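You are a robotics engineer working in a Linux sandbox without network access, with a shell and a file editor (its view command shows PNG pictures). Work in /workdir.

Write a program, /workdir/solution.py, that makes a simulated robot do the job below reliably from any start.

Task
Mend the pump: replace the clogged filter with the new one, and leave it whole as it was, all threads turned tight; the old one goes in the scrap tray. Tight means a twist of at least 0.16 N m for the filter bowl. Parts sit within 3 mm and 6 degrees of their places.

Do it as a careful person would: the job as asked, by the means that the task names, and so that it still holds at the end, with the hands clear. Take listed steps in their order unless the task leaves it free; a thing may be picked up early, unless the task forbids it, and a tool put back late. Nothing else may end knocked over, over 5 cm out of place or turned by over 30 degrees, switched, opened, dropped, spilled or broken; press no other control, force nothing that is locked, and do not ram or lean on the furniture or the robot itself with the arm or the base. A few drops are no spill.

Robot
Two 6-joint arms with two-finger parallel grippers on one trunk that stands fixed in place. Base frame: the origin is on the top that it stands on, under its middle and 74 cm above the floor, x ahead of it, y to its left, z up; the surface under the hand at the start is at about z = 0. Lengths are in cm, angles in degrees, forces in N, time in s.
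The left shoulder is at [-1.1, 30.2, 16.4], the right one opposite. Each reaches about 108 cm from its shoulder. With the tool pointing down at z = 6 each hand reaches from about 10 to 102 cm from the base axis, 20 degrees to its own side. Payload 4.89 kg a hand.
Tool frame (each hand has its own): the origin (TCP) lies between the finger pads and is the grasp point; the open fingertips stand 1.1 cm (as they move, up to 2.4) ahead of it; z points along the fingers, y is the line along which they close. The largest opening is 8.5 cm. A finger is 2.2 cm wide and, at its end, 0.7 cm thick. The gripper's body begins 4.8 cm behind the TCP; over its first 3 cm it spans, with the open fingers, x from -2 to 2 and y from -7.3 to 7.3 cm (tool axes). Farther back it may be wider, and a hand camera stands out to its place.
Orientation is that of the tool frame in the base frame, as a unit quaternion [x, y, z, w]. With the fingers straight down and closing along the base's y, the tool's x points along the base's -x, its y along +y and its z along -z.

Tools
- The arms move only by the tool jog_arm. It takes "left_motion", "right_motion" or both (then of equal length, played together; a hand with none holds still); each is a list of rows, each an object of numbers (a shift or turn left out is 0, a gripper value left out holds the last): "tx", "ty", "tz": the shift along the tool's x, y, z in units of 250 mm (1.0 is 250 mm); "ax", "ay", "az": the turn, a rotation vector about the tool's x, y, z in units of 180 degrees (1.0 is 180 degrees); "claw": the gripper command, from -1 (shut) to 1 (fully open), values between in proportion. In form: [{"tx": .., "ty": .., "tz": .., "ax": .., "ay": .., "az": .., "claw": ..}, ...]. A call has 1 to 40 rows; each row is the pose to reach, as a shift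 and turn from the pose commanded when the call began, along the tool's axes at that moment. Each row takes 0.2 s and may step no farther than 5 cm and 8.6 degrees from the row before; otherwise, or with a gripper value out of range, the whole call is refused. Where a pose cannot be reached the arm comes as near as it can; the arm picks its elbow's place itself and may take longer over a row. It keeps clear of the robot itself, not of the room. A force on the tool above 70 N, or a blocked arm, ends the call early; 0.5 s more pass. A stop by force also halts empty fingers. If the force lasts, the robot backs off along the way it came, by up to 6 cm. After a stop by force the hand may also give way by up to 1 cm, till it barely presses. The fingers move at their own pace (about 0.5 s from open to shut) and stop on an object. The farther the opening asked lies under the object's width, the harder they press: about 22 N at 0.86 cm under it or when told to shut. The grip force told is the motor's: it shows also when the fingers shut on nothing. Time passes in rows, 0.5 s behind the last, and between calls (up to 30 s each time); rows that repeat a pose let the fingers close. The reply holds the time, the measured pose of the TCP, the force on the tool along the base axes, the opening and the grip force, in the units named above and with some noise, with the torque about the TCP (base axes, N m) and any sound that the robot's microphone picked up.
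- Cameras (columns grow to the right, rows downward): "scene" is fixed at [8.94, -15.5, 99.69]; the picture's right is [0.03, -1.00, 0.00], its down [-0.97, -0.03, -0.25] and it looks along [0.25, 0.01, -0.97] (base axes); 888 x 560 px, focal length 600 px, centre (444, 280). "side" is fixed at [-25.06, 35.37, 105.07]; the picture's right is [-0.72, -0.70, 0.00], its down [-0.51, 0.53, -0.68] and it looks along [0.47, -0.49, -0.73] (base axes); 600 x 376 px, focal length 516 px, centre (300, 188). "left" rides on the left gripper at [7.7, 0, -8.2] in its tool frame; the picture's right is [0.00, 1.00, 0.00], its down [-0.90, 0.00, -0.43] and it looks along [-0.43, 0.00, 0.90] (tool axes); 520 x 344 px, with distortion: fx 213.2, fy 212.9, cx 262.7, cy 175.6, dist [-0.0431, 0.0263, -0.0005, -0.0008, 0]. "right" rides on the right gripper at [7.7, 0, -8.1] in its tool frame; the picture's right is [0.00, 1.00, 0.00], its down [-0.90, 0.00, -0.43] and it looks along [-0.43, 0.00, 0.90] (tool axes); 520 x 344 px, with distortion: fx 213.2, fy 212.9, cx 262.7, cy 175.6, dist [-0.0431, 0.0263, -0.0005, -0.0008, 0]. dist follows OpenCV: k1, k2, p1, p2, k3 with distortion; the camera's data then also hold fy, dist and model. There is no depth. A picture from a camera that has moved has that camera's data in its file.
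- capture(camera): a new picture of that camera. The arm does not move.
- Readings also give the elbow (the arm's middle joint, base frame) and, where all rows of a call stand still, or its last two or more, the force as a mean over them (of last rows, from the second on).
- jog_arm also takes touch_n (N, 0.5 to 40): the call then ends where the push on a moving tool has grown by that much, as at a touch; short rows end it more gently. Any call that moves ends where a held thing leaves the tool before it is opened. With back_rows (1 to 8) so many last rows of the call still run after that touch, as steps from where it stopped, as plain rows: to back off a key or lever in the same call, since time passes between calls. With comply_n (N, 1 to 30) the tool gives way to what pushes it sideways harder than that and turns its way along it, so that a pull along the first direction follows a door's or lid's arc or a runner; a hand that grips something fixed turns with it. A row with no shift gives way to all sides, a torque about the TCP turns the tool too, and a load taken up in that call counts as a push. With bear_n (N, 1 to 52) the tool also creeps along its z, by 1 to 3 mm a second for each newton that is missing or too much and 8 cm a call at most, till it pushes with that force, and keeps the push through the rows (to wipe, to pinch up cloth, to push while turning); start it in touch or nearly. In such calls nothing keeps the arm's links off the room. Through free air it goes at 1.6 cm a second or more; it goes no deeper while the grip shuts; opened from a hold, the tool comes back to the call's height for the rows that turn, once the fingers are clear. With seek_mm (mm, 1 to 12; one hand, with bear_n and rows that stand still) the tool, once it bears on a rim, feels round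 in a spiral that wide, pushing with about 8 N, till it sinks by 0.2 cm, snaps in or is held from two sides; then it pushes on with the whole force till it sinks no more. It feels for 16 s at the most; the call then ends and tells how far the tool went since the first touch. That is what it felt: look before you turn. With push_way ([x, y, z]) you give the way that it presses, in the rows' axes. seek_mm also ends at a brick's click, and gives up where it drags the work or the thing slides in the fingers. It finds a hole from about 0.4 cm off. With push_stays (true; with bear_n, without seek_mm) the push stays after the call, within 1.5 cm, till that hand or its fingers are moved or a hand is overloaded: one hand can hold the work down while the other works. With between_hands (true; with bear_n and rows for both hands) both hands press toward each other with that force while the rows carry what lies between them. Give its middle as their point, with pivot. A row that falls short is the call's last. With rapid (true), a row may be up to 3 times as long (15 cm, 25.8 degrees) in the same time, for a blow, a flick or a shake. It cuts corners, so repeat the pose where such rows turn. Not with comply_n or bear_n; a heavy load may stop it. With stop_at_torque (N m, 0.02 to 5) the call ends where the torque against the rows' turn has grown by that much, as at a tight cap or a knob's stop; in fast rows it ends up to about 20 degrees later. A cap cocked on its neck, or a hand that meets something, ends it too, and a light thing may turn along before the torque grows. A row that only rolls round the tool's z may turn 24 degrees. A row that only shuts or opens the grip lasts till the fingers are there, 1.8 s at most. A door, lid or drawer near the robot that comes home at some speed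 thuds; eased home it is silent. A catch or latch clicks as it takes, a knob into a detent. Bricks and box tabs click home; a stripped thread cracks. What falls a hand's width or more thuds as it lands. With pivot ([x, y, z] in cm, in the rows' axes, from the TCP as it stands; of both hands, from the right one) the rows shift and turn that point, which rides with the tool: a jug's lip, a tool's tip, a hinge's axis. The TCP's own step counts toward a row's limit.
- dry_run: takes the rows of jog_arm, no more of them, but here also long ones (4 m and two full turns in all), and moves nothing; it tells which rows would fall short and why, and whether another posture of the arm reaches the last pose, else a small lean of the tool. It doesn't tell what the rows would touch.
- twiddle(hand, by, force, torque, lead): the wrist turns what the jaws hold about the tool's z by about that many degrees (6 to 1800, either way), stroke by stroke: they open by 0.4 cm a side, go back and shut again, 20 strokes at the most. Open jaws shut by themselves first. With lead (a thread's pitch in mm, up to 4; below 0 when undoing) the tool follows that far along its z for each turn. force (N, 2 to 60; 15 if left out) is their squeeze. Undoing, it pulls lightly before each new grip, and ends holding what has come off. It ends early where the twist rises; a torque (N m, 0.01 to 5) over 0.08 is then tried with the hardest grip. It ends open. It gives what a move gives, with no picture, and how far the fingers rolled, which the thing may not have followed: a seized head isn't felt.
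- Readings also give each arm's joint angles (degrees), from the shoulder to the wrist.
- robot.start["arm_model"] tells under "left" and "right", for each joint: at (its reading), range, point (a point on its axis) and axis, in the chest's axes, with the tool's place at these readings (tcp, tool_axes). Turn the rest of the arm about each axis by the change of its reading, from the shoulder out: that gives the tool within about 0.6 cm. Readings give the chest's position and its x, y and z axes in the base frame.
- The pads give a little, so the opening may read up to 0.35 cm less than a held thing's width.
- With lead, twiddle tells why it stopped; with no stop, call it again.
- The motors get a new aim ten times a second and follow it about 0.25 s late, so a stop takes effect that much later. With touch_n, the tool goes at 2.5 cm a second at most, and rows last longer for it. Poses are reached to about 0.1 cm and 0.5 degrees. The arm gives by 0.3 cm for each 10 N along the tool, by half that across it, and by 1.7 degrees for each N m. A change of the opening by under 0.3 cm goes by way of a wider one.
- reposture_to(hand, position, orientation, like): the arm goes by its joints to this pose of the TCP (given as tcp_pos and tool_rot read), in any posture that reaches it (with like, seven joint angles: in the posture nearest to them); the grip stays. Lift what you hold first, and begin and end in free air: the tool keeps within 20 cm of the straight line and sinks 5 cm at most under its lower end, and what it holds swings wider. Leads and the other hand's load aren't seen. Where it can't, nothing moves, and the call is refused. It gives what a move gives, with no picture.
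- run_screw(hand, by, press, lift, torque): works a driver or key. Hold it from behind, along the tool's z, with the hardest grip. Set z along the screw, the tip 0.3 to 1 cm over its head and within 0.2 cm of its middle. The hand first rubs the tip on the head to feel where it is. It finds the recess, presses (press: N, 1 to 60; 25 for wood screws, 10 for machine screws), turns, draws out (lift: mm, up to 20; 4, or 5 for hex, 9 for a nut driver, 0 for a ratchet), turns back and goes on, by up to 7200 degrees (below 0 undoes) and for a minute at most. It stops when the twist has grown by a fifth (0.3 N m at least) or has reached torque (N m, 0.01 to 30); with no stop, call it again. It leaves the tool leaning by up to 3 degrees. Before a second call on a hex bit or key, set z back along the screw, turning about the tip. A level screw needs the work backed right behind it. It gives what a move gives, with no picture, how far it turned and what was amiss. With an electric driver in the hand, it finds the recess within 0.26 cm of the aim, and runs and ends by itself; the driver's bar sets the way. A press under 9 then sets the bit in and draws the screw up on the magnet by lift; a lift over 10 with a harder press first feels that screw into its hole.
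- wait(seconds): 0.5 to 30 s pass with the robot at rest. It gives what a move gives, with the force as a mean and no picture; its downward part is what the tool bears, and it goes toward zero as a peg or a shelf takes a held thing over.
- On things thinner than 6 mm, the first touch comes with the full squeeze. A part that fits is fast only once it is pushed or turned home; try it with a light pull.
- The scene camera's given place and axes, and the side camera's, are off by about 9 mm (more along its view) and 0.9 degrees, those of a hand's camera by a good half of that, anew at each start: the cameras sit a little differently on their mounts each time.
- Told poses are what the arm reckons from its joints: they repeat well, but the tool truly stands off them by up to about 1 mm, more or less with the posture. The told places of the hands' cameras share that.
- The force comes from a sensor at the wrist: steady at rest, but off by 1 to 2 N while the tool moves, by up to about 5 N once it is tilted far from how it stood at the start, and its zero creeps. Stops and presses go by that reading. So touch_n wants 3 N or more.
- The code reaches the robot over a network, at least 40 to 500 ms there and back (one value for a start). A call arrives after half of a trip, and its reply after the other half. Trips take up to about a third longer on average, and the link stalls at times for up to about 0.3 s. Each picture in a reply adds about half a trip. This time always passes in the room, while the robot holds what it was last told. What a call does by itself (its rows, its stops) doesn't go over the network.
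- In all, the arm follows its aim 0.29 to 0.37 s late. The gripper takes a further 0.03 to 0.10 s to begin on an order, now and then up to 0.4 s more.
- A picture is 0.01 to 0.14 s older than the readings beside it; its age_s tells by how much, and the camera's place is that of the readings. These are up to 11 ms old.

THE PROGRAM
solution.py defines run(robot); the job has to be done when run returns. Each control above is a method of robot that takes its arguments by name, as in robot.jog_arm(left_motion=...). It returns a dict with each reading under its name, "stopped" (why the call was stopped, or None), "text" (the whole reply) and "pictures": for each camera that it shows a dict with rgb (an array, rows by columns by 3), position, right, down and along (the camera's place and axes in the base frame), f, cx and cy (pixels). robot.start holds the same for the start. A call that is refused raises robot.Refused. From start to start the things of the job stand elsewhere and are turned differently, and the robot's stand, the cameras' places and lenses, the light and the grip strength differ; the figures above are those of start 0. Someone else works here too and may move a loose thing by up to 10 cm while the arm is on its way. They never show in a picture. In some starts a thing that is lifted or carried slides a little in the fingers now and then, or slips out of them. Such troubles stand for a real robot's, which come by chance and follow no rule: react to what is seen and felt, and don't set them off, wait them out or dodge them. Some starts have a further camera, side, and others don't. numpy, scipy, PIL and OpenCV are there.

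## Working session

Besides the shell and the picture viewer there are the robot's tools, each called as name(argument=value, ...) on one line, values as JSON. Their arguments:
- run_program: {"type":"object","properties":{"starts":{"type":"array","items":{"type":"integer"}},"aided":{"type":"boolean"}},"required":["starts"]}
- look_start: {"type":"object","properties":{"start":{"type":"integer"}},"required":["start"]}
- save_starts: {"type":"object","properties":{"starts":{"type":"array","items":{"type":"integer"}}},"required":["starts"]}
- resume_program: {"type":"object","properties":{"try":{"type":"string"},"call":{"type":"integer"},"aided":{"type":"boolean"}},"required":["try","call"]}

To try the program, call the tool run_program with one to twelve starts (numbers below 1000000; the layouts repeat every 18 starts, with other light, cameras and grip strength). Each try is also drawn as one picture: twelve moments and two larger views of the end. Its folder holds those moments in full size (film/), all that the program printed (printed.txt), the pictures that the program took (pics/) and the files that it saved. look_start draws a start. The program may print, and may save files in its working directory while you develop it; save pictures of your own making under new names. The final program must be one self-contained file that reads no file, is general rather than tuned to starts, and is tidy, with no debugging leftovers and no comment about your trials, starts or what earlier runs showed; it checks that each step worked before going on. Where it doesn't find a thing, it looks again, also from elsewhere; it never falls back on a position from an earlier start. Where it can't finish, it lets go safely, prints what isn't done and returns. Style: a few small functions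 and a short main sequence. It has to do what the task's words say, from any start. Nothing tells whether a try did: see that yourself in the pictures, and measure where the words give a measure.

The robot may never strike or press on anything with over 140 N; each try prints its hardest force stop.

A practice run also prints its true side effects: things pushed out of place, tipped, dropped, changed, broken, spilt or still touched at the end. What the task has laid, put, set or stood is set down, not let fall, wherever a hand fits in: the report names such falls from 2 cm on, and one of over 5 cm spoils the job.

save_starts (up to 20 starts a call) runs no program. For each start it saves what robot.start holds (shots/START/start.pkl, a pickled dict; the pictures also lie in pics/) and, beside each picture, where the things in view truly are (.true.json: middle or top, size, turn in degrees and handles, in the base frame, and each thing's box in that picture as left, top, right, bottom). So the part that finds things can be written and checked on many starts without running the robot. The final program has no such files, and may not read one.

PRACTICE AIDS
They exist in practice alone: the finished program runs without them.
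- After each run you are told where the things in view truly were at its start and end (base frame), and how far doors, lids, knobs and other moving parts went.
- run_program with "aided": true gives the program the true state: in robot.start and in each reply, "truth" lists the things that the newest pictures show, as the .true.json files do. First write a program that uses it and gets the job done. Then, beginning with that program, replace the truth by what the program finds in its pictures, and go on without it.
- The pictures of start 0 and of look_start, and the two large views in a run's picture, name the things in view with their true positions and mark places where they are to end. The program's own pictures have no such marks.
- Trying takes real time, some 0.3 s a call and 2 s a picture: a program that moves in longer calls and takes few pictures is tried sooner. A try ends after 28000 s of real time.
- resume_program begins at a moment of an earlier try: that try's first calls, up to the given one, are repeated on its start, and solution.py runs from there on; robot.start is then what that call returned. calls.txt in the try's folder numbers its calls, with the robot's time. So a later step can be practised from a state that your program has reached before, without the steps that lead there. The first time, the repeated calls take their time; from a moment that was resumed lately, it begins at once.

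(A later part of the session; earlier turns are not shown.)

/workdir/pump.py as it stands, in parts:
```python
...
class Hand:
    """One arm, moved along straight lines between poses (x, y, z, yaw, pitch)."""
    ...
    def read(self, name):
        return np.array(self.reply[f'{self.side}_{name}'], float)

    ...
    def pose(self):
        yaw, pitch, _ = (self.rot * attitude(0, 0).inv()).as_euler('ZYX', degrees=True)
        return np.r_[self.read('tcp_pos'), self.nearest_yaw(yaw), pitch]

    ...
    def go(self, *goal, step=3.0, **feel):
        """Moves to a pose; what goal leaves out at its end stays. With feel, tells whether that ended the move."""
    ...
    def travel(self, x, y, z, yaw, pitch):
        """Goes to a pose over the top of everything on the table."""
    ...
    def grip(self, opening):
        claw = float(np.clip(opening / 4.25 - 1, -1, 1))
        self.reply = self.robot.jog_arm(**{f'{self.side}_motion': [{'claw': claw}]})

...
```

View /workdir/my/slips_a.png

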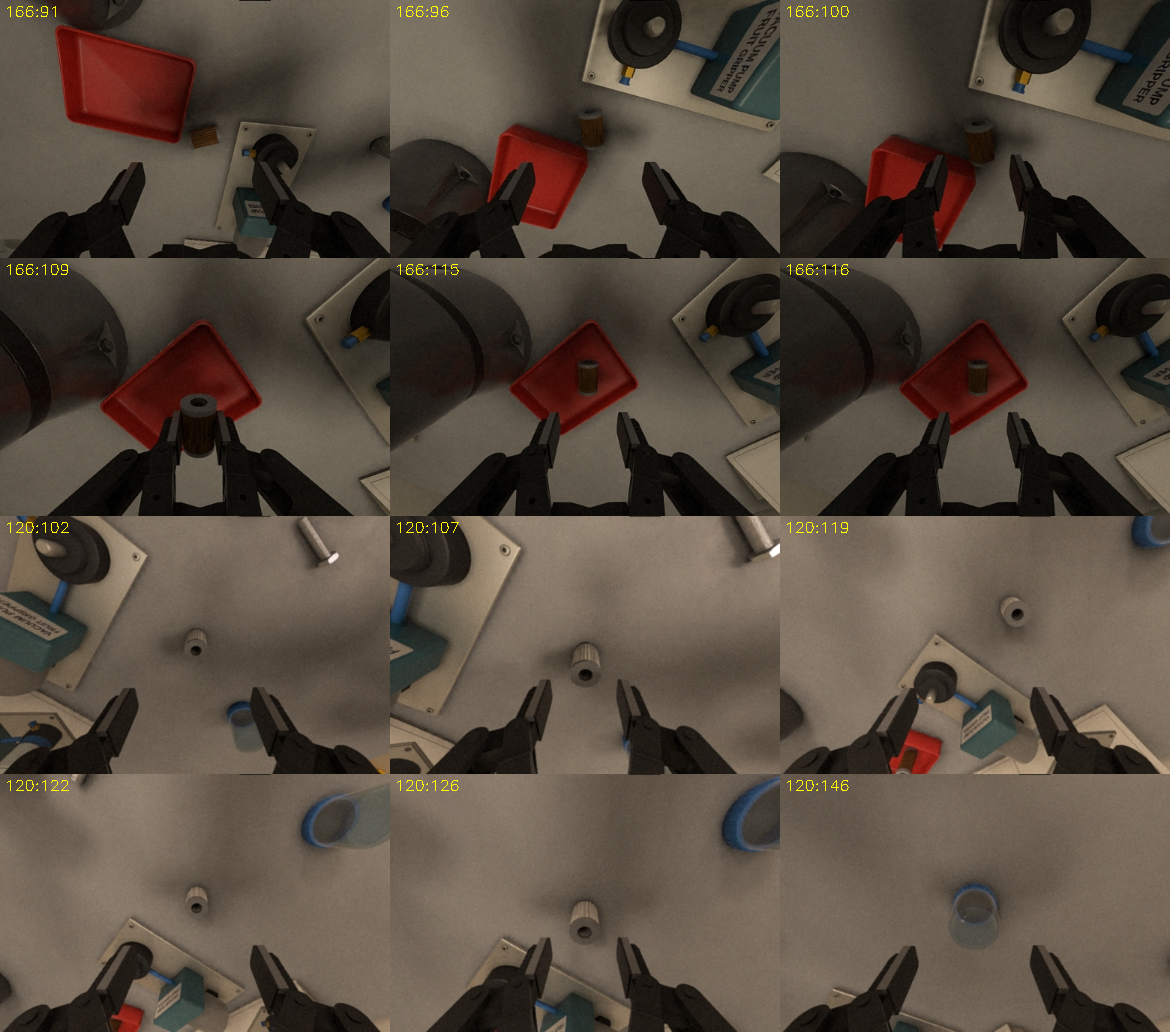

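run_program(starts=[2001,2002,2003,2004,2005,2006,2007,2008,2009,2010,2011,2012], aided=false)

```text
start 2001: the program ran to its end; ended at 319 s after 142 calls; force stops 0; side effects: none; picture: runs/031_start2001/film.png
truly, at the start (base frame, cm): new filter middle [19.2, -23.0, 2.2], turned -71.0 degrees; filter bowl middle [27.5, -16.0, 6.2], turned -90.0 degrees; clogged filter middle [27.5, -16.0, 6.1], turned -90.0 degrees; pump scrap top [29.2, -36.0, 0.4], turned -77.0 degrees; safety goggles middle [64.5, -66.0, 3.7], turned -100.0 degrees; scrap tray middle [29.2, -36.0, 1.6], turned -77.0 degrees; leaflet middle [64.9, -8.7, 13.3], turned -93.0 degrees
truly, at the end (base frame, cm): new filter middle [27.5, -16.1, 6.1], turned 178.0 degrees; filter bowl middle [27.5, -16.0, 6.2], turned 27.0 degrees; clogged filter middle [29.5, -33.7, 2.6], turned -106.0 degrees; pump scrap top [29.2, -36.0, 0.4], turned -77.0 degrees; bolt middle [10.5, 4.0, 0.9], turned -98.0 degrees; scrap tray middle [29.2, -36.0, 1.6], turned -77.0 degrees; leaflet middle [64.9, -8.7, 13.3], turned -93.0 degrees
The pump is mended.

start 2002: the simulator could not run this start; take another

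start 2003: the program ran to its end; ended at 316 s after 147 calls; force stops 0; side effects: none; picture: runs/031_start2003/film.png
truly, at the start (base frame, cm): new filter middle [23.6, -23.8, 2.2], turned -32.0 degrees; filter bowl middle [27.5, -16.0, 6.2], turned -90.0 degrees; clogged filter middle [27.5, -16.0, 6.1], turned -90.0 degrees; pump scrap top [26.6, -36.8, 0.4], turned -111.0 degrees; safety goggles middle [64.5, -66.0, 3.7], turned -100.0 degrees; leaflet middle [60.5, -20.6, 13.3], turned -95.0 degrees; bolt middle [10.5, 4.0, 0.9], turned -98.0 degrees
truly, at the end (base frame, cm): new filter middle [27.5, -16.1, 6.1], turned -171.0 degrees; filter bowl middle [27.5, -16.0, 6.2], turned 24.0 degrees; clogged filter middle [26.9, -35.8, 2.6], turned -151.0 degrees; pump scrap top [26.6, -36.8, 0.4], turned -111.0 degrees; scrap tray middle [26.6, -36.8, 1.6], turned -111.0 degrees; leaflet middle [60.5, -20.6, 13.3], turned -95.0 degrees
The pump is mended.

start 2004: the program ran to its end; ended at 312 s after 155 calls; force stops 0; side effects: none; picture: runs/031_start2004/film.png
truly, at the start (base frame, cm): new filter middle [18.5, -10.6, 2.2], turned -126.0 degrees; filter bowl middle [27.5, -16.0, 6.2], turned -90.0 degrees; clogged filter middle [27.5, -16.0, 6.1], turned -90.0 degrees; pump scrap top [36.4, -38.9, 0.4], turned -97.0 degrees; safety goggles middle [64.5, -66.0, 3.7], turned -100.0 degrees; leaflet middle [61.5, -24.7, 13.3], turned -92.0 degrees; scrap tray middle [36.4, -38.9, 1.6], turned -97.0 degrees
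truly, at the end (base frame, cm): new filter middle [27.5, -16.0, 6.1], turned -172.0 degrees; filter bowl middle [27.5, -16.0, 6.2], turned 19.0 degrees; clogged filter middle [35.4, -37.6, 2.6], turned -136.0 degrees; pump scrap top [36.4, -38.9, 0.4], turned -97.0 degrees; bolt middle [10.5, 4.0, 0.9], turned -98.0 degrees; scrap tray middle [36.4, -38.9, 1.6], turned -97.0 degrees; leaflet middle [61.5, -24.7, 13.3], turned -92.0 degrees
fit new filter: the new filter is not where it was seen
The pump is mended.

start 2005: the program ran to its end; ended at 296 s after 141 calls; force stops 0; side effects: none; picture: runs/031_start2005/film.png
truly, at the start (base frame, cm): new filter middle [25.3, 3.4, 2.2], turned 49.0 degrees; filter bowl middle [27.5, -16.0, 6.2], turned -90.0 degrees; clogged filter middle [27.5, -16.0, 6.1], turned -90.0 degrees; pump scrap top [38.8, -35.2, 0.4], turned -78.0 degrees; leaflet middle [63.4, -16.3, 13.3], turned -88.0 degrees; safety goggles middle [64.5, -66.0, 3.7], turned -100.0 degrees; scrap tray middle [38.8, -35.2, 1.6], turned -78.0 degrees
truly, at the end (base frame, cm): new filter middle [27.4, -16.0, 6.1], turned -45.0 degrees; filter bowl middle [27.5, -16.0, 6.2], turned 24.0 degrees; clogged filter middle [38.1, -34.4, 2.6], turned -120.0 degrees; pump scrap top [38.8, -35.2, 0.4], turned -78.0 degrees; bolt middle [10.5, 4.0, 0.9], turned -98.0 degrees; scrap tray middle [38.8, -35.2, 1.6], turned -78.0 degrees; leaflet middle [63.4, -16.3, 13.3], turned -88.0 degrees
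The pump is mended.

start 2006: the program ran to its end; ended at 288 s after 139 calls; force stops 0; side effects: none; picture: runs/031_start2006/film.png
truly, at the start (base frame, cm): new filter middle [19.6, -5.0, 2.2], turned 159.0 degrees; filter bowl middle [27.5, -16.0, 6.2], turned -90.0 degrees; clogged filter middle [27.5, -16.0, 6.1], turned -90.0 degrees; pump scrap top [29.9, -37.7, 0.4], turned -75.0 degrees; leaflet middle [61.4, -15.1, 13.3], turned -95.0 degrees; safety goggles middle [64.5, -66.0, 3.7], turned -100.0 degrees; scrap tray middle [29.9, -37.7, 1.6], turned -75.0 degrees; spanner middle [6.5, -60.0, 0.4], turned -99.0 degrees
truly, at the end (base frame, cm): new filter middle [27.5, -16.0, 6.1], turned 65.0 degrees; filter bowl middle [27.5, -16.0, 6.2], turned 34.0 degrees; clogged filter middle [29.4, -36.6, 2.6], turned -135.0 degrees; pump scrap top [29.9, -37.7, 0.4], turned -75.0 degrees; bolt middle [10.5, 4.0, 0.9], turned -98.0 degrees; scrap tray middle [29.9, -37.7, 1.6], turned -75.0 degrees; leaflet middle [61.4, -15.1, 13.3], turned -95.0 degrees
The pump is mended.

start 2007: the program ran to its end; ended at 379 s after 153 calls; force stops 0; side effects: none; picture: runs/031_start2007/film.png
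truly, at the start (base frame, cm): new filter middle [19.6, 7.9, 2.2], turned 121.0 degrees; filter bowl middle [27.5, -16.0, 6.2], turned -90.0 degrees; clogged filter middle [27.5, -16.0, 6.1], turned -90.0 degrees; pump scrap top [31.3, -36.5, 0.4], turned -124.0 degrees; scrap tray middle [31.3, -36.5, 1.6], turned -124.0 degrees; leaflet middle [65.1, -11.8, 13.3], turned -91.0 degrees; safety goggles middle [64.5, -66.0, 3.7], turned -100.0 degrees; bolt middle [10.5, 4.0, 0.9], turned -98.0 degrees
truly, at the end (base frame, cm): new filter middle [27.5, -16.1, 6.1], turned 77.0 degrees; filter bowl middle [27.5, -16.0, 6.2], turned -50.0 degrees; clogged filter middle [30.3, -34.9, 2.6], turned -179.0 degrees; pump scrap top [31.3, -36.5, 0.4], turned -124.0 degrees; bolt middle [10.5, 4.0, 0.9], turned -98.0 degrees; scrap tray middle [31.3, -36.5, 1.6], turned -124.0 degrees; leaflet middle [65.1, -11.8, 13.3], turned -91.0 degrees
The pump is mended.

start 2008: the program ran to its end; ended at 325 s after 148 calls; force stops 0; side effects: none; picture: runs/031_start2008/film.png
truly, at the start (base frame, cm): new filter middle [14.4, -14.1, 2.2], turned -171.0 degrees; filter bowl middle [27.5, -16.0, 6.2], turned -90.0 degrees; clogged filter middle [27.5, -16.0, 6.1], turned -90.0 degrees; pump scrap top [35.2, -37.3, 0.4], turned -126.0 degrees; scrap tray middle [35.2, -37.3, 1.6], turned -126.0 degrees; leaflet middle [60.8, -12.7, 13.3], turned -92.0 degrees; safety goggles middle [64.5, -66.0, 3.7], turned -100.0 degrees; bolt middle [10.5, 4.0, 0.9], turned -98.0 degrees
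truly, at the end (base frame, cm): new filter middle [27.4, -16.0, 6.1], turned 138.0 degrees; filter bowl middle [27.5, -16.0, 6.2], turned -47.0 degrees; clogged filter middle [34.5, -35.7, 2.6], turned -174.0 degrees; pump scrap top [35.2, -37.3, 0.4], turned -126.0 degrees; bolt middle [10.5, 4.0, 0.9], turned -98.0 degrees; scrap tray middle [35.2, -37.3, 1.6], turned -126.0 degrees; leaflet middle [60.8, -12.7, 13.3], turned -92.0 degrees
The pump is mended.

start 2009: the program ran to its end; ended at 303 s after 135 calls; force stops 0; side effects: none; picture: runs/031_start2009/film.png
truly, at the start (base frame, cm): new filter middle [21.2, -1.8, 2.2], turned -47.0 degrees; filter bowl middle [27.5, -16.0, 6.2], turned -90.0 degrees; clogged filter middle [27.5, -16.0, 6.1], turned -90.0 degrees; pump scrap top [41.6, -35.0, 0.4], turned -83.0 degrees; leaflet middle [61.7, -2.3, 13.3], turned -92.0 degrees; scrap tray middle [41.6, -35.0, 1.6], turned -83.0 degrees; safety goggles middle [64.5, -66.0, 3.7], turned -100.0 degrees
truly, at the end (base frame, cm): new filter middle [27.5, -16.1, 6.1], turned -141.0 degrees; filter bowl middle [27.5, -16.0, 6.2], turned 37.0 degrees; clogged filter middle [40.8, -34.0, 2.6], turned -134.0 degrees; pump scrap top [41.6, -35.0, 0.4], turned -83.0 degrees; bolt middle [10.5, 4.0, 0.9], turned -98.0 degrees; scrap tray middle [41.6, -35.0, 1.6], turned -83.0 degrees; leaflet middle [61.7, -2.3, 13.3], turned -92.0 degrees
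The pump is mended.

start 2010: the program ran to its end; ended at 324 s after 147 calls; force stops 0; side effects: none; picture: runs/031_start2010/film.png
truly, at the start (base frame, cm): new filter middle [27.9, 0.6, 2.2], turned 101.0 degrees; filter bowl middle [27.5, -16.0, 6.2], turned -90.0 degrees; clogged filter middle [27.5, -16.0, 6.1], turned -90.0 degrees; pump scrap top [33.0, -37.0, 0.4], turned -80.0 degrees; leaflet middle [60.3, -24.3, 13.3], turned -98.0 degrees; safety goggles middle [64.5, -66.0, 3.7], turned -100.0 degrees; scrap tray middle [33.0, -37.0, 1.6], turned -80.0 degrees
truly, at the end (base frame, cm): new filter middle [27.5, -16.1, 6.1], turned 6.0 degrees; filter bowl middle [27.5, -16.0, 6.2], turned -57.0 degrees; clogged filter middle [32.8, -35.4, 2.6], turned -120.0 degrees; pump scrap top [33.1, -37.0, 0.4], turned -80.0 degrees; bolt middle [10.5, 4.0, 0.9], turned -98.0 degrees; scrap tray middle [33.1, -37.0, 1.6], turned -80.0 degrees; leaflet middle [60.3, -24.3, 13.3], turned -98.0 degrees
The pump is mended.

start 2011: the program ran to its end; ended at 357 s after 150 calls; force stops 0; side effects: none; picture: runs/031_start2011/film.png
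truly, at the start (base frame, cm): new filter middle [27.5, 10.0, 2.2], turned 117.0 degrees; filter bowl middle [27.5, -16.0, 6.2], turned -90.0 degrees; clogged filter middle [27.5, -16.0, 6.1], turned -90.0 degrees; pump scrap top [39.4, -43.1, 0.4], turned -124.0 degrees; scrap tray middle [39.4, -43.1, 1.6], turned -124.0 degrees; leaflet middle [65.3, -21.8, 13.3], turned -91.0 degrees; safety goggles middle [64.5, -66.0, 3.7], turned -100.0 degrees
truly, at the end (base frame, cm): new filter middle [27.6, -16.0, 6.1], turned 67.0 degrees; filter bowl middle [27.5, -16.0, 6.2], turned -52.0 degrees; clogged filter middle [38.7, -41.6, 2.6], turned -165.0 degrees; pump scrap top [39.4, -43.1, 0.4], turned -124.0 degrees; bolt middle [10.5, 4.0, 0.9], turned -98.0 degrees; scrap tray middle [39.4, -43.1, 1.6], turned -124.0 degrees
The pump is mended.

start 2012: the program ran to its end; ended at 377 s after 144 calls; force stops 0; side effects: none; picture: runs/031_start2012/film.png
truly, at the start (base frame, cm): new filter middle [31.0, -1.9, 2.2], turned -6.0 degrees; filter bowl middle [27.5, -16.0, 6.2], turned -90.0 degrees; clogged filter middle [27.5, -16.0, 6.1], turned -90.0 degrees; pump scrap top [31.1, -38.5, 0.4], turned -73.0 degrees; scrap tray middle [31.1, -38.5, 1.6], turned -73.0 degrees; leaflet middle [60.6, -24.1, 13.3], turned -105.0 degrees; safety goggles middle [64.5, -66.0, 3.7], turned -100.0 degrees
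truly, at the end (base frame, cm): new filter middle [27.5, -16.0, 6.1], turned -116.0 degrees; filter bowl middle [27.5, -16.0, 6.2], turned -45.0 degrees; clogged filter middle [30.8, -35.9, 2.6], turned -111.0 degrees; pump scrap top [31.1, -38.5, 0.4], turned -73.0 degrees; bolt middle [10.5, 4.0, 0.9], turned -98.0 degrees; scrap tray middle [31.1, -38.5, 1.6], turned -73.0 degrees; leaflet middle [60.6, -24.1, 13.3], turned -105.0 degrees
The pump is mended.
```

```bash
cd /workdir; for r in 2005 2006 2009 2007 2008 2010 2011 2012; do printf "$r runs of jog calls (over 7 long): "; awk '{ if ($4=="jog_arm") n++; else { if (n>7) printf "%d ", n; n=0 } } END {print n}' runs/031_start$r/calls.txt; done
```

```text
2005 runs of jog calls (over 7 long): 18 14 30
2006 runs of jog calls (over 7 long): 18 13 35
2009 runs of jog calls (over 7 long): 18 13 31
2007 runs of jog calls (over 7 long): 24 14 34
2008 runs of jog calls (over 7 long): 24 13 35
2010 runs of jog calls (over 7 long): 24 14 33
2011 runs of jog calls (over 7 long): 24 13 34
2012 runs of jog calls (over 7 long): 24 14 33
```

run_program(starts=[2013,2014,2015,2016,2017,2018,50026,50027,50028,50029,50030,50031], aided=false)

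```text
start 2013: the program ran to its end; ended at 371 s after 141 calls; force stops 0; side effects: none; picture: runs/032_start2013/film.png
truly, at the start (base frame, cm): new filter middle [23.1, -0.6, 2.2], turned 157.0 degrees; filter bowl middle [27.5, -16.0, 6.2], turned -90.0 degrees; clogged filter middle [27.5, -16.0, 6.1], turned -90.0 degrees; pump scrap top [37.2, -40.9, 0.4], turned -91.0 degrees; safety goggles middle [64.5, -66.0, 3.7], turned -100.0 degrees; scrap tray middle [37.2, -40.9, 1.6], turned -91.0 degrees; leaflet middle [60.4, -27.1, 13.3], turned -87.0 degrees; bolt middle [10.5, 4.0, 0.9], turned -98.0 degrees
truly, at the end (base frame, cm): new filter middle [27.5, -16.0, 6.1], turned 77.0 degrees; filter bowl middle [27.5, -16.0, 6.2], turned 25.0 degrees; clogged filter middle [36.2, -40.4, 2.6], turned -136.0 degrees; pump scrap top [37.2, -40.9, 0.4], turned -91.0 degrees; bolt middle [10.5, 4.0, 0.9], turned -98.0 degrees; scrap tray middle [37.2, -40.9, 1.6], turned -91.0 degrees; leaflet middle [60.4, -27.1, 13.3], turned -87.0 degrees
The pump is mended.

start 2014: the program ran to its end; ended at 292 s after 136 calls; force stops 0; side effects: none; picture: runs/032_start2014/film.png
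truly, at the start (base frame, cm): new filter middle [15.4, 5.8, 2.2], turned 12.0 degrees; filter bowl middle [27.5, -16.0, 6.2], turned -90.0 degrees; clogged filter middle [27.5, -16.0, 6.1], turned -90.0 degrees; pump scrap top [28.1, -35.9, 0.4], turned -59.0 degrees; leaflet middle [61.2, -3.6, 13.3], turned -94.0 degrees; scrap tray middle [28.1, -35.9, 1.6], turned -59.0 degrees; safety goggles middle [64.5, -66.0, 3.7], turned -100.0 degrees; spanner middle [6.5, -60.0, 0.4], turned -99.0 degrees
truly, at the end (base frame, cm): new filter middle [27.5, -16.0, 6.1], turned -99.0 degrees; filter bowl middle [27.5, -16.0, 6.2], turned 24.0 degrees; clogged filter middle [27.8, -34.1, 2.6], turned -111.0 degrees; pump scrap top [28.1, -35.9, 0.4], turned -59.0 degrees; bolt middle [10.5, 4.0, 0.9], turned -98.0 degrees; scrap tray middle [28.1, -35.9, 1.6], turned -59.0 degrees; leaflet middle [61.2, -3.6, 13.3], turned -94.0 degrees
The pump is mended.

start 2015: the program ran to its end; ended at 390 s after 155 calls; force stops 0; side effects: none; picture: runs/032_start2015/film.png
truly, at the start (base frame, cm): new filter middle [43.3, -28.5, 2.2], turned -154.0 degrees; filter bowl middle [27.5, -16.0, 6.2], turned -90.0 degrees; clogged filter middle [27.5, -16.0, 6.1], turned -90.0 degrees; pump scrap top [24.9, -36.6, 0.4], turned -91.0 degrees; leaflet middle [61.4, -9.6, 13.3], turned -96.0 degrees; safety goggles middle [64.5, -66.0, 3.7], turned -100.0 degrees
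truly, at the end (base frame, cm): new filter middle [27.5, -15.9, 6.1], turned 149.0 degrees; filter bowl middle [27.5, -16.0, 6.2], turned -50.0 degrees; clogged filter middle [24.9, -34.8, 2.6], turned -134.0 degrees; pump scrap top [24.9, -36.6, 0.4], turned -91.0 degrees; bolt middle [10.5, 4.0, 0.9], turned -98.0 degrees; scrap tray middle [24.9, -36.6, 1.6], turned -91.0 degrees; leaflet middle [61.4, -9.6, 13.3], turned -96.0 degrees
The pump is mended.

start 2016: the program ran to its end; ended at 302 s after 139 calls; force stops 0; side effects: none; picture: runs/032_start2016/film.png
truly, at the start (base frame, cm): new filter middle [27.6, -3.3, 2.2], turned -149.0 degrees; filter bowl middle [27.5, -16.0, 6.2], turned -90.0 degrees; clogged filter middle [27.5, -16.0, 6.1], turned -90.0 degrees; pump scrap top [29.5, -40.7, 0.4], turned -69.0 degrees; leaflet middle [63.1, -14.3, 13.3], turned -94.0 degrees; safety goggles middle [64.5, -66.0, 3.7], turned -100.0 degrees; scrap tray middle [29.5, -40.7, 1.6], turned -69.0 degrees
truly, at the end (base frame, cm): new filter middle [27.5, -16.0, 6.1], turned 103.0 degrees; filter bowl middle [27.5, -16.0, 6.2], turned 35.0 degrees; clogged filter middle [28.9, -39.6, 2.6], turned -119.0 degrees; pump scrap top [29.5, -40.7, 0.4], turned -69.0 degrees; scrap tray middle [29.5, -40.7, 1.6], turned -69.0 degrees; leaflet middle [63.1, -14.3, 13.3], turned -94.0 degrees
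The pump is mended.

start 2017: the program ran to its end; ended at 342 s after 146 calls; force stops 0; side effects: none; picture: runs/032_start2017/film.png
truly, at the start (base frame, cm): new filter middle [30.4, -24.3, 2.2], turned -99.0 degrees; filter bowl middle [27.5, -16.0, 6.2], turned -90.0 degrees; clogged filter middle [27.5, -16.0, 6.1], turned -90.0 degrees; pump scrap top [35.6, -37.5, 0.4], turned -108.0 degrees; scrap tray middle [35.6, -37.5, 1.6], turned -108.0 degrees; safety goggles middle [64.5, -66.0, 3.7], turned -100.0 degrees; leaflet middle [62.7, -12.2, 13.3], turned -90.0 degrees; spanner middle [6.5, -60.0, 0.4], turned -99.0 degrees
truly, at the end (base frame, cm): new filter middle [27.4, -16.0, 6.1], turned 120.0 degrees; filter bowl middle [27.5, -16.0, 6.2], turned -46.0 degrees; clogged filter middle [34.9, -36.4, 2.6], turned -157.0 degrees; pump scrap top [35.6, -37.5, 0.4], turned -108.0 degrees; bolt middle [10.5, 4.0, 0.9], turned -98.0 degrees; scrap tray middle [35.6, -37.5, 1.6], turned -108.0 degrees; leaflet middle [62.7, -12.2, 13.3], turned -90.0 degrees
The pump is mended.

start 2018: the program ran to its end; ended at 358 s after 140 calls; force stops 0; side effects: none; picture: runs/032_start2018/film.png
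truly, at the start (base frame, cm): new filter middle [24.7, 5.3, 2.2], turned 20.0 degrees; filter bowl middle [27.5, -16.0, 6.2], turned -90.0 degrees; clogged filter middle [27.5, -16.0, 6.1], turned -90.0 degrees; pump scrap top [15.7, -25.7, 0.4], turned -90.0 degrees; leaflet middle [62.5, -23.5, 13.3], turned -91.0 degrees; safety goggles middle [64.5, -66.0, 3.7], turned -100.0 degrees
truly, at the end (base frame, cm): new filter middle [27.5, -16.0, 6.1], turned -61.0 degrees; filter bowl middle [27.5, -16.0, 6.2], turned 36.0 degrees; clogged filter middle [16.8, -25.0, 2.6], turned -150.0 degrees; pump scrap top [15.7, -25.7, 0.4], turned -90.0 degrees; scrap tray middle [15.7, -25.7, 1.6], turned -90.0 degrees; bolt middle [10.5, 4.0, 0.9], turned -98.0 degrees; leaflet middle [62.5, -23.5, 13.3], turned -91.0 degrees
The pump is mended.

start 50026: the program ran to its end; ended at 360 s after 138 calls; force stops 0; side effects: none; picture: runs/032_start50026/film.png
truly, at the start (base frame, cm): new filter middle [24.8, 1.3, 2.2], turned -135.0 degrees; filter bowl middle [27.5, -16.0, 6.2], turned -90.0 degrees; clogged filter middle [27.5, -16.0, 6.1], turned -90.0 degrees; pump scrap top [19.9, -37.1, 0.4], turned -98.0 degrees; leaflet middle [63.1, -8.3, 13.3], turned -94.0 degrees; safety goggles middle [64.5, -66.0, 3.7], turned -100.0 degrees
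truly, at the end (base frame, cm): new filter middle [27.5, -15.9, 6.1], turned -155.0 degrees; filter bowl middle [27.5, -16.0, 6.2], turned 36.0 degrees; clogged filter middle [20.5, -35.5, 2.6], turned 151.0 degrees; pump scrap top [19.9, -37.1, 0.4], turned -98.0 degrees; bolt middle [10.5, 4.0, 0.9], turned -98.0 degrees; scrap tray middle [19.9, -37.1, 1.6], turned -98.0 degrees; leaflet middle [63.1, -8.3, 13.3], turned -94.0 degrees
The pump is mended.

start 50027: the program ran to its end; ended at 324 s after 141 calls; force stops 0; side effects: none; picture: runs/032_start50027/film.png
truly, at the start (base frame, cm): new filter middle [23.6, -23.8, 2.2], turned -32.0 degrees; filter bowl middle [27.5, -16.0, 6.2], turned -90.0 degrees; clogged filter middle [27.5, -16.0, 6.1], turned -90.0 degrees; pump scrap top [26.6, -36.8, 0.4], turned -111.0 degrees; safety goggles middle [64.5, -66.0, 3.7], turned -100.0 degrees; leaflet middle [60.5, -20.6, 13.3], turned -95.0 degrees; scrap tray middle [26.6, -36.8, 1.6], turned -111.0 degrees
truly, at the end (base frame, cm): new filter middle [27.5, -16.0, 6.1], turned -158.0 degrees; filter bowl middle [27.5, -16.0, 6.2], turned 28.0 degrees; clogged filter middle [26.5, -34.5, 2.6], turned -154.0 degrees; pump scrap top [26.6, -36.8, 0.4], turned -111.0 degrees; bolt middle [10.5, 4.0, 0.9], turned -98.0 degrees; scrap tray middle [26.6, -36.8, 1.6], turned -111.0 degrees; leaflet middle [60.5, -20.6, 13.3], turned -95.0 degrees
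The pump is mended.

start 50028: the program ran to its end; ended at 304 s after 143 calls; force stops 0; side effects: none; picture: runs/032_start50028/film.png
truly, at the start (base frame, cm): new filter middle [18.5, -10.6, 2.2], turned -126.0 degrees; filter bowl middle [27.5, -16.0, 6.2], turned -90.0 degrees; clogged filter middle [27.5, -16.0, 6.1], turned -90.0 degrees; pump scrap top [36.4, -38.9, 0.4], turned -97.0 degrees; leaflet middle [61.5, -24.7, 13.3], turned -92.0 degrees; safety goggles middle [64.5, -66.0, 3.7], turned -100.0 degrees; scrap tray middle [36.4, -38.9, 1.6], turned -97.0 degrees; torch middle [64.5, 32.0, 2.2], turned -76.0 degrees
truly, at the end (base frame, cm): new filter middle [27.5, -16.1, 6.1], turned 154.0 degrees; filter bowl middle [27.5, -16.0, 6.2], turned 24.0 degrees; clogged filter middle [35.1, -36.6, 2.6], turned -136.0 degrees; pump scrap top [36.4, -38.9, 0.4], turned -97.0 degrees; bolt middle [10.5, 4.0, 0.9], turned -98.0 degrees; scrap tray middle [36.4, -38.9, 1.6], turned -97.0 degrees; leaflet middle [61.5, -24.7, 13.3], turned -92.0 degrees
The pump is mended.

start 50029: the program ran to its end; ended at 355 s after 138 calls; force stops 0; side effects: none; picture: runs/032_start50029/film.png
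truly, at the start (base frame, cm): new filter middle [25.3, 3.4, 2.2], turned 49.0 degrees; filter bowl middle [27.5, -16.0, 6.2], turned -90.0 degrees; clogged filter middle [27.5, -16.0, 6.1], turned -90.0 degrees; pump scrap top [38.8, -35.2, 0.4], turned -78.0 degrees; leaflet middle [63.4, -16.3, 13.3], turned -88.0 degrees; safety goggles middle [64.5, -66.0, 3.7], turned -100.0 degrees; scrap tray middle [38.8, -35.2, 1.6], turned -78.0 degrees
truly, at the end (base frame, cm): new filter middle [27.4, -16.0, 6.1], turned -45.0 degrees; filter bowl middle [27.5, -16.0, 6.2], turned 25.0 degrees; clogged filter middle [37.7, -33.6, 2.6], turned -120.0 degrees; pump scrap top [38.8, -35.2, 0.4], turned -78.0 degrees; bolt middle [10.5, 4.0, 0.9], turned -98.0 degrees; scrap tray middle [38.8, -35.2, 1.6], turned -78.0 degrees; leaflet middle [63.4, -16.3, 13.3], turned -88.0 degrees
The pump is mended.

start 50030: the program ran to its end; ended at 296 s after 141 calls; force stops 0; side effects: none; picture: runs/032_start50030/film.png
truly, at the start (base frame, cm): new filter middle [19.6, -5.0, 2.2], turned 159.0 degrees; filter bowl middle [27.5, -16.0, 6.2], turned -90.0 degrees; clogged filter middle [27.5, -16.0, 6.1], turned -90.0 degrees; pump scrap top [29.9, -37.7, 0.4], turned -75.0 degrees; leaflet middle [61.4, -15.1, 13.3], turned -95.0 degrees; safety goggles middle [64.5, -66.0, 3.7], turned -100.0 degrees; scrap tray middle [29.9, -37.7, 1.6], turned -75.0 degrees
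truly, at the end (base frame, cm): new filter middle [27.5, -16.1, 6.1], turned 64.0 degrees; filter bowl middle [27.5, -16.0, 6.2], turned 19.0 degrees; clogged filter middle [29.9, -36.7, 2.6], turned -120.0 degrees; pump scrap top [29.9, -37.7, 0.4], turned -75.0 degrees; scrap tray middle [29.9, -37.7, 1.6], turned -75.0 degrees; leaflet middle [61.4, -15.1, 13.3], turned -95.0 degrees
The pump is mended.

start 50031: the program ran to its end; ended at 337 s after 142 calls; force stops 0; side effects: none; picture: runs/032_start50031/film.png
truly, at the start (base frame, cm): new filter middle [19.6, 7.9, 2.2], turned 121.0 degrees; filter bowl middle [27.5, -16.0, 6.2], turned -90.0 degrees; clogged filter middle [27.5, -16.0, 6.1], turned -90.0 degrees; pump scrap top [31.3, -36.5, 0.4], turned -124.0 degrees; leaflet middle [65.1, -11.8, 13.3], turned -91.0 degrees; safety goggles middle [64.5, -66.0, 3.7], turned -100.0 degrees; scrap tray middle [31.3, -36.5, 1.6], turned -124.0 degrees; torch middle [64.5, 32.0, 2.2], turned -76.0 degrees
truly, at the end (base frame, cm): new filter middle [27.5, -16.1, 6.1], turned 75.0 degrees; filter bowl middle [27.5, -16.0, 6.2], turned 24.0 degrees; clogged filter middle [31.1, -35.3, 2.6], turned -165.0 degrees; pump scrap top [31.3, -36.5, 0.4], turned -124.0 degrees; bolt middle [10.5, 4.0, 0.9], turned -98.0 degrees; scrap tray middle [31.3, -36.5, 1.6], turned -124.0 degrees; leaflet middle [65.1, -11.8, 13.3], turned -91.0 degrees
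The pump is mended.
```

```bash
cd /workdir && cp pump.py my/pump_final.py && cmp pump.py solution.py && ls -d runs/024* && cat runs/024*/solution.py | head -40; tail -1 runs/032_start2017/calls.txt; tail -1 runs/032_start50030/calls.txt
```

```text
runs/024_start43
import sys
sys.path.insert(0, '/workdir')
import pump, numpy as np
def run(robot):
    h = pump.Hand(robot, 'left'); h.mid_yaw = -57
    h.grip(7.4); h.travel(27.4, -16.0, 7.2, -57, 0); h.grip(0)
    T = []
    for i in range(16):
        h.go(*h.pose[:3], h.pose[3] - 1.5); T.append(round(float(h.read('wrist_torque')[2]), 2))
        if T[-1] > 0.45: break
    print(T, h.pose.round(1))
    h.grip(7.4); h.go(27.4, -16, 15)
146 342.0 s jog_arm
141 295.6 s jog_arm
```

View /workdir/runs/032_start2017/film.png

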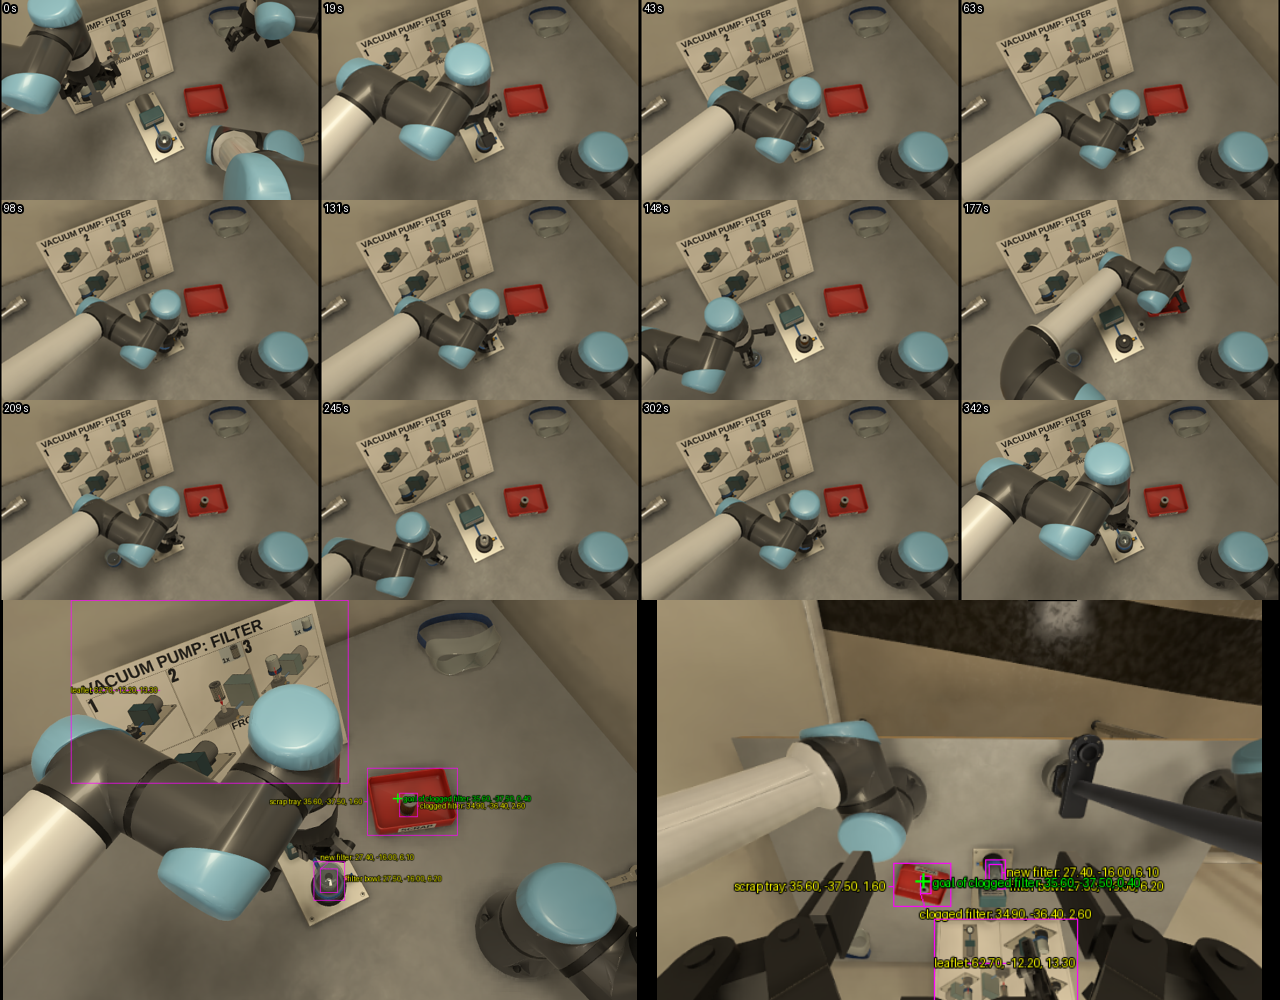

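```bash
cd /workdir && cat > solution.py <<'E'
import sys
sys.path.insert(0, '/workdir')
import pump, numpy as np
def run(robot):
    h = pump.Hand(robot, 'left'); h.mid_yaw = -57
    h.grip(7.4); h.travel(27.45, -16.0, 7.2, -57, 0)
    zero = float(h.read('wrist_torque')[2]); h.grip(0)
    T = []
    for i in range(8):
        h.go(*h.pose[:3], h.pose[3] - 1.0); T.append((round(float(h.pose[3]), 1), round(float(h.read('wrist_torque')[2]) - zero, 2)))
        if T[-1][1] > 0.35: break
    print('zero', zero, '(yaw, twist):', T)
    h.grip(7.4); h.go(27.4, -16, 15); robot.capture(camera='left')
E
```

```text
(no output)
```

resume_program(try="032_start2017", call=146)

```text
start 2017: the program ran to its end; ended at 361 s after 15 calls; force stops 0; side effects: none; picture: runs/033_start2017/film.png
truly, at the start (base frame, cm): new filter middle [30.4, -24.3, 2.2], turned -99.0 degrees; filter bowl middle [27.5, -16.0, 6.2], turned -90.0 degrees; clogged filter middle [27.5, -16.0, 6.1], turned -90.0 degrees; pump scrap top [35.6, -37.5, 0.4], turned -108.0 degrees; scrap tray middle [35.6, -37.5, 1.6], turned -108.0 degrees; safety goggles middle [64.5, -66.0, 3.7], turned -100.0 degrees; leaflet middle [62.7, -12.2, 13.3], turned -90.0 degrees; spanner middle [6.5, -60.0, 0.4], turned -99.0 degrees
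truly, at the end (base frame, cm): new filter middle [27.4, -16.0, 6.1], turned 120.0 degrees; filter bowl middle [27.5, -16.0, 6.2], turned -53.0 degrees; clogged filter middle [34.9, -36.4, 2.6], turned -157.0 degrees; pump scrap top [35.6, -37.5, 0.4], turned -108.0 degrees; scrap tray middle [35.6, -37.5, 1.6], turned -108.0 degrees; bolt middle [10.5, 4.0, 0.9], turned -98.0 degrees; leaflet middle [62.7, -12.2, 13.3], turned -90.0 degrees
zero 0.03 (yaw, twist): [(-57.5, 0.27), (-58.6, 0.27), (-59.5, 0.28), (-60.5, 0.28), (-61.4, 0.27), (-62.4, 0.3), (-63.3, 0.28), (-64.3, 0.28)]
```

```bash
cd /workdir && cp pump.py solution.py && cmp solution.py runs/032_start50031/solution.py && cmp solution.py runs/030_start118/solution.py && echo "same as the tried version"; python3 -m py_compile solution.py && wc -l solution.py; awk 'length>120' solution.py; grep -n -E "^import|^from|open\(|truth|pickle|workdir|print\(" solution.py; python3 -m pyflakes solution.py 2>&1 | head; grep -L "The pump is mended" runs/03[012]_*/printed.txt; grep -v "The pump is mended" runs/03[012]_*/printed.txt | cut -c1-140
```

```text
same as the tried version
773 solution.py
6:from collections import namedtuple
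7:from operator import attrgetter
9:import cv2
10:import numpy as np
11:from scipy.spatial.transform import Rotation
754:        print(f'{title(step)}: {trouble}')
773:    print('Not done: ' + ', '.join(map(title, steps)) if steps else 'The pump is mended.')
python3.13: No module named pyflakes
runs/030_start120/printed.txt:fit new filter: stopped in row 8 (left hand): the held thing left the tool; the commanded pose is now the meas
runs/030_start166/printed.txt:scrap old filter: stopped in row 12 (left hand): the held thing left the tool; the commanded pose is now the m
runs/031_start2004/printed.txt:fit new filter: the new filter is not where it was seen
```

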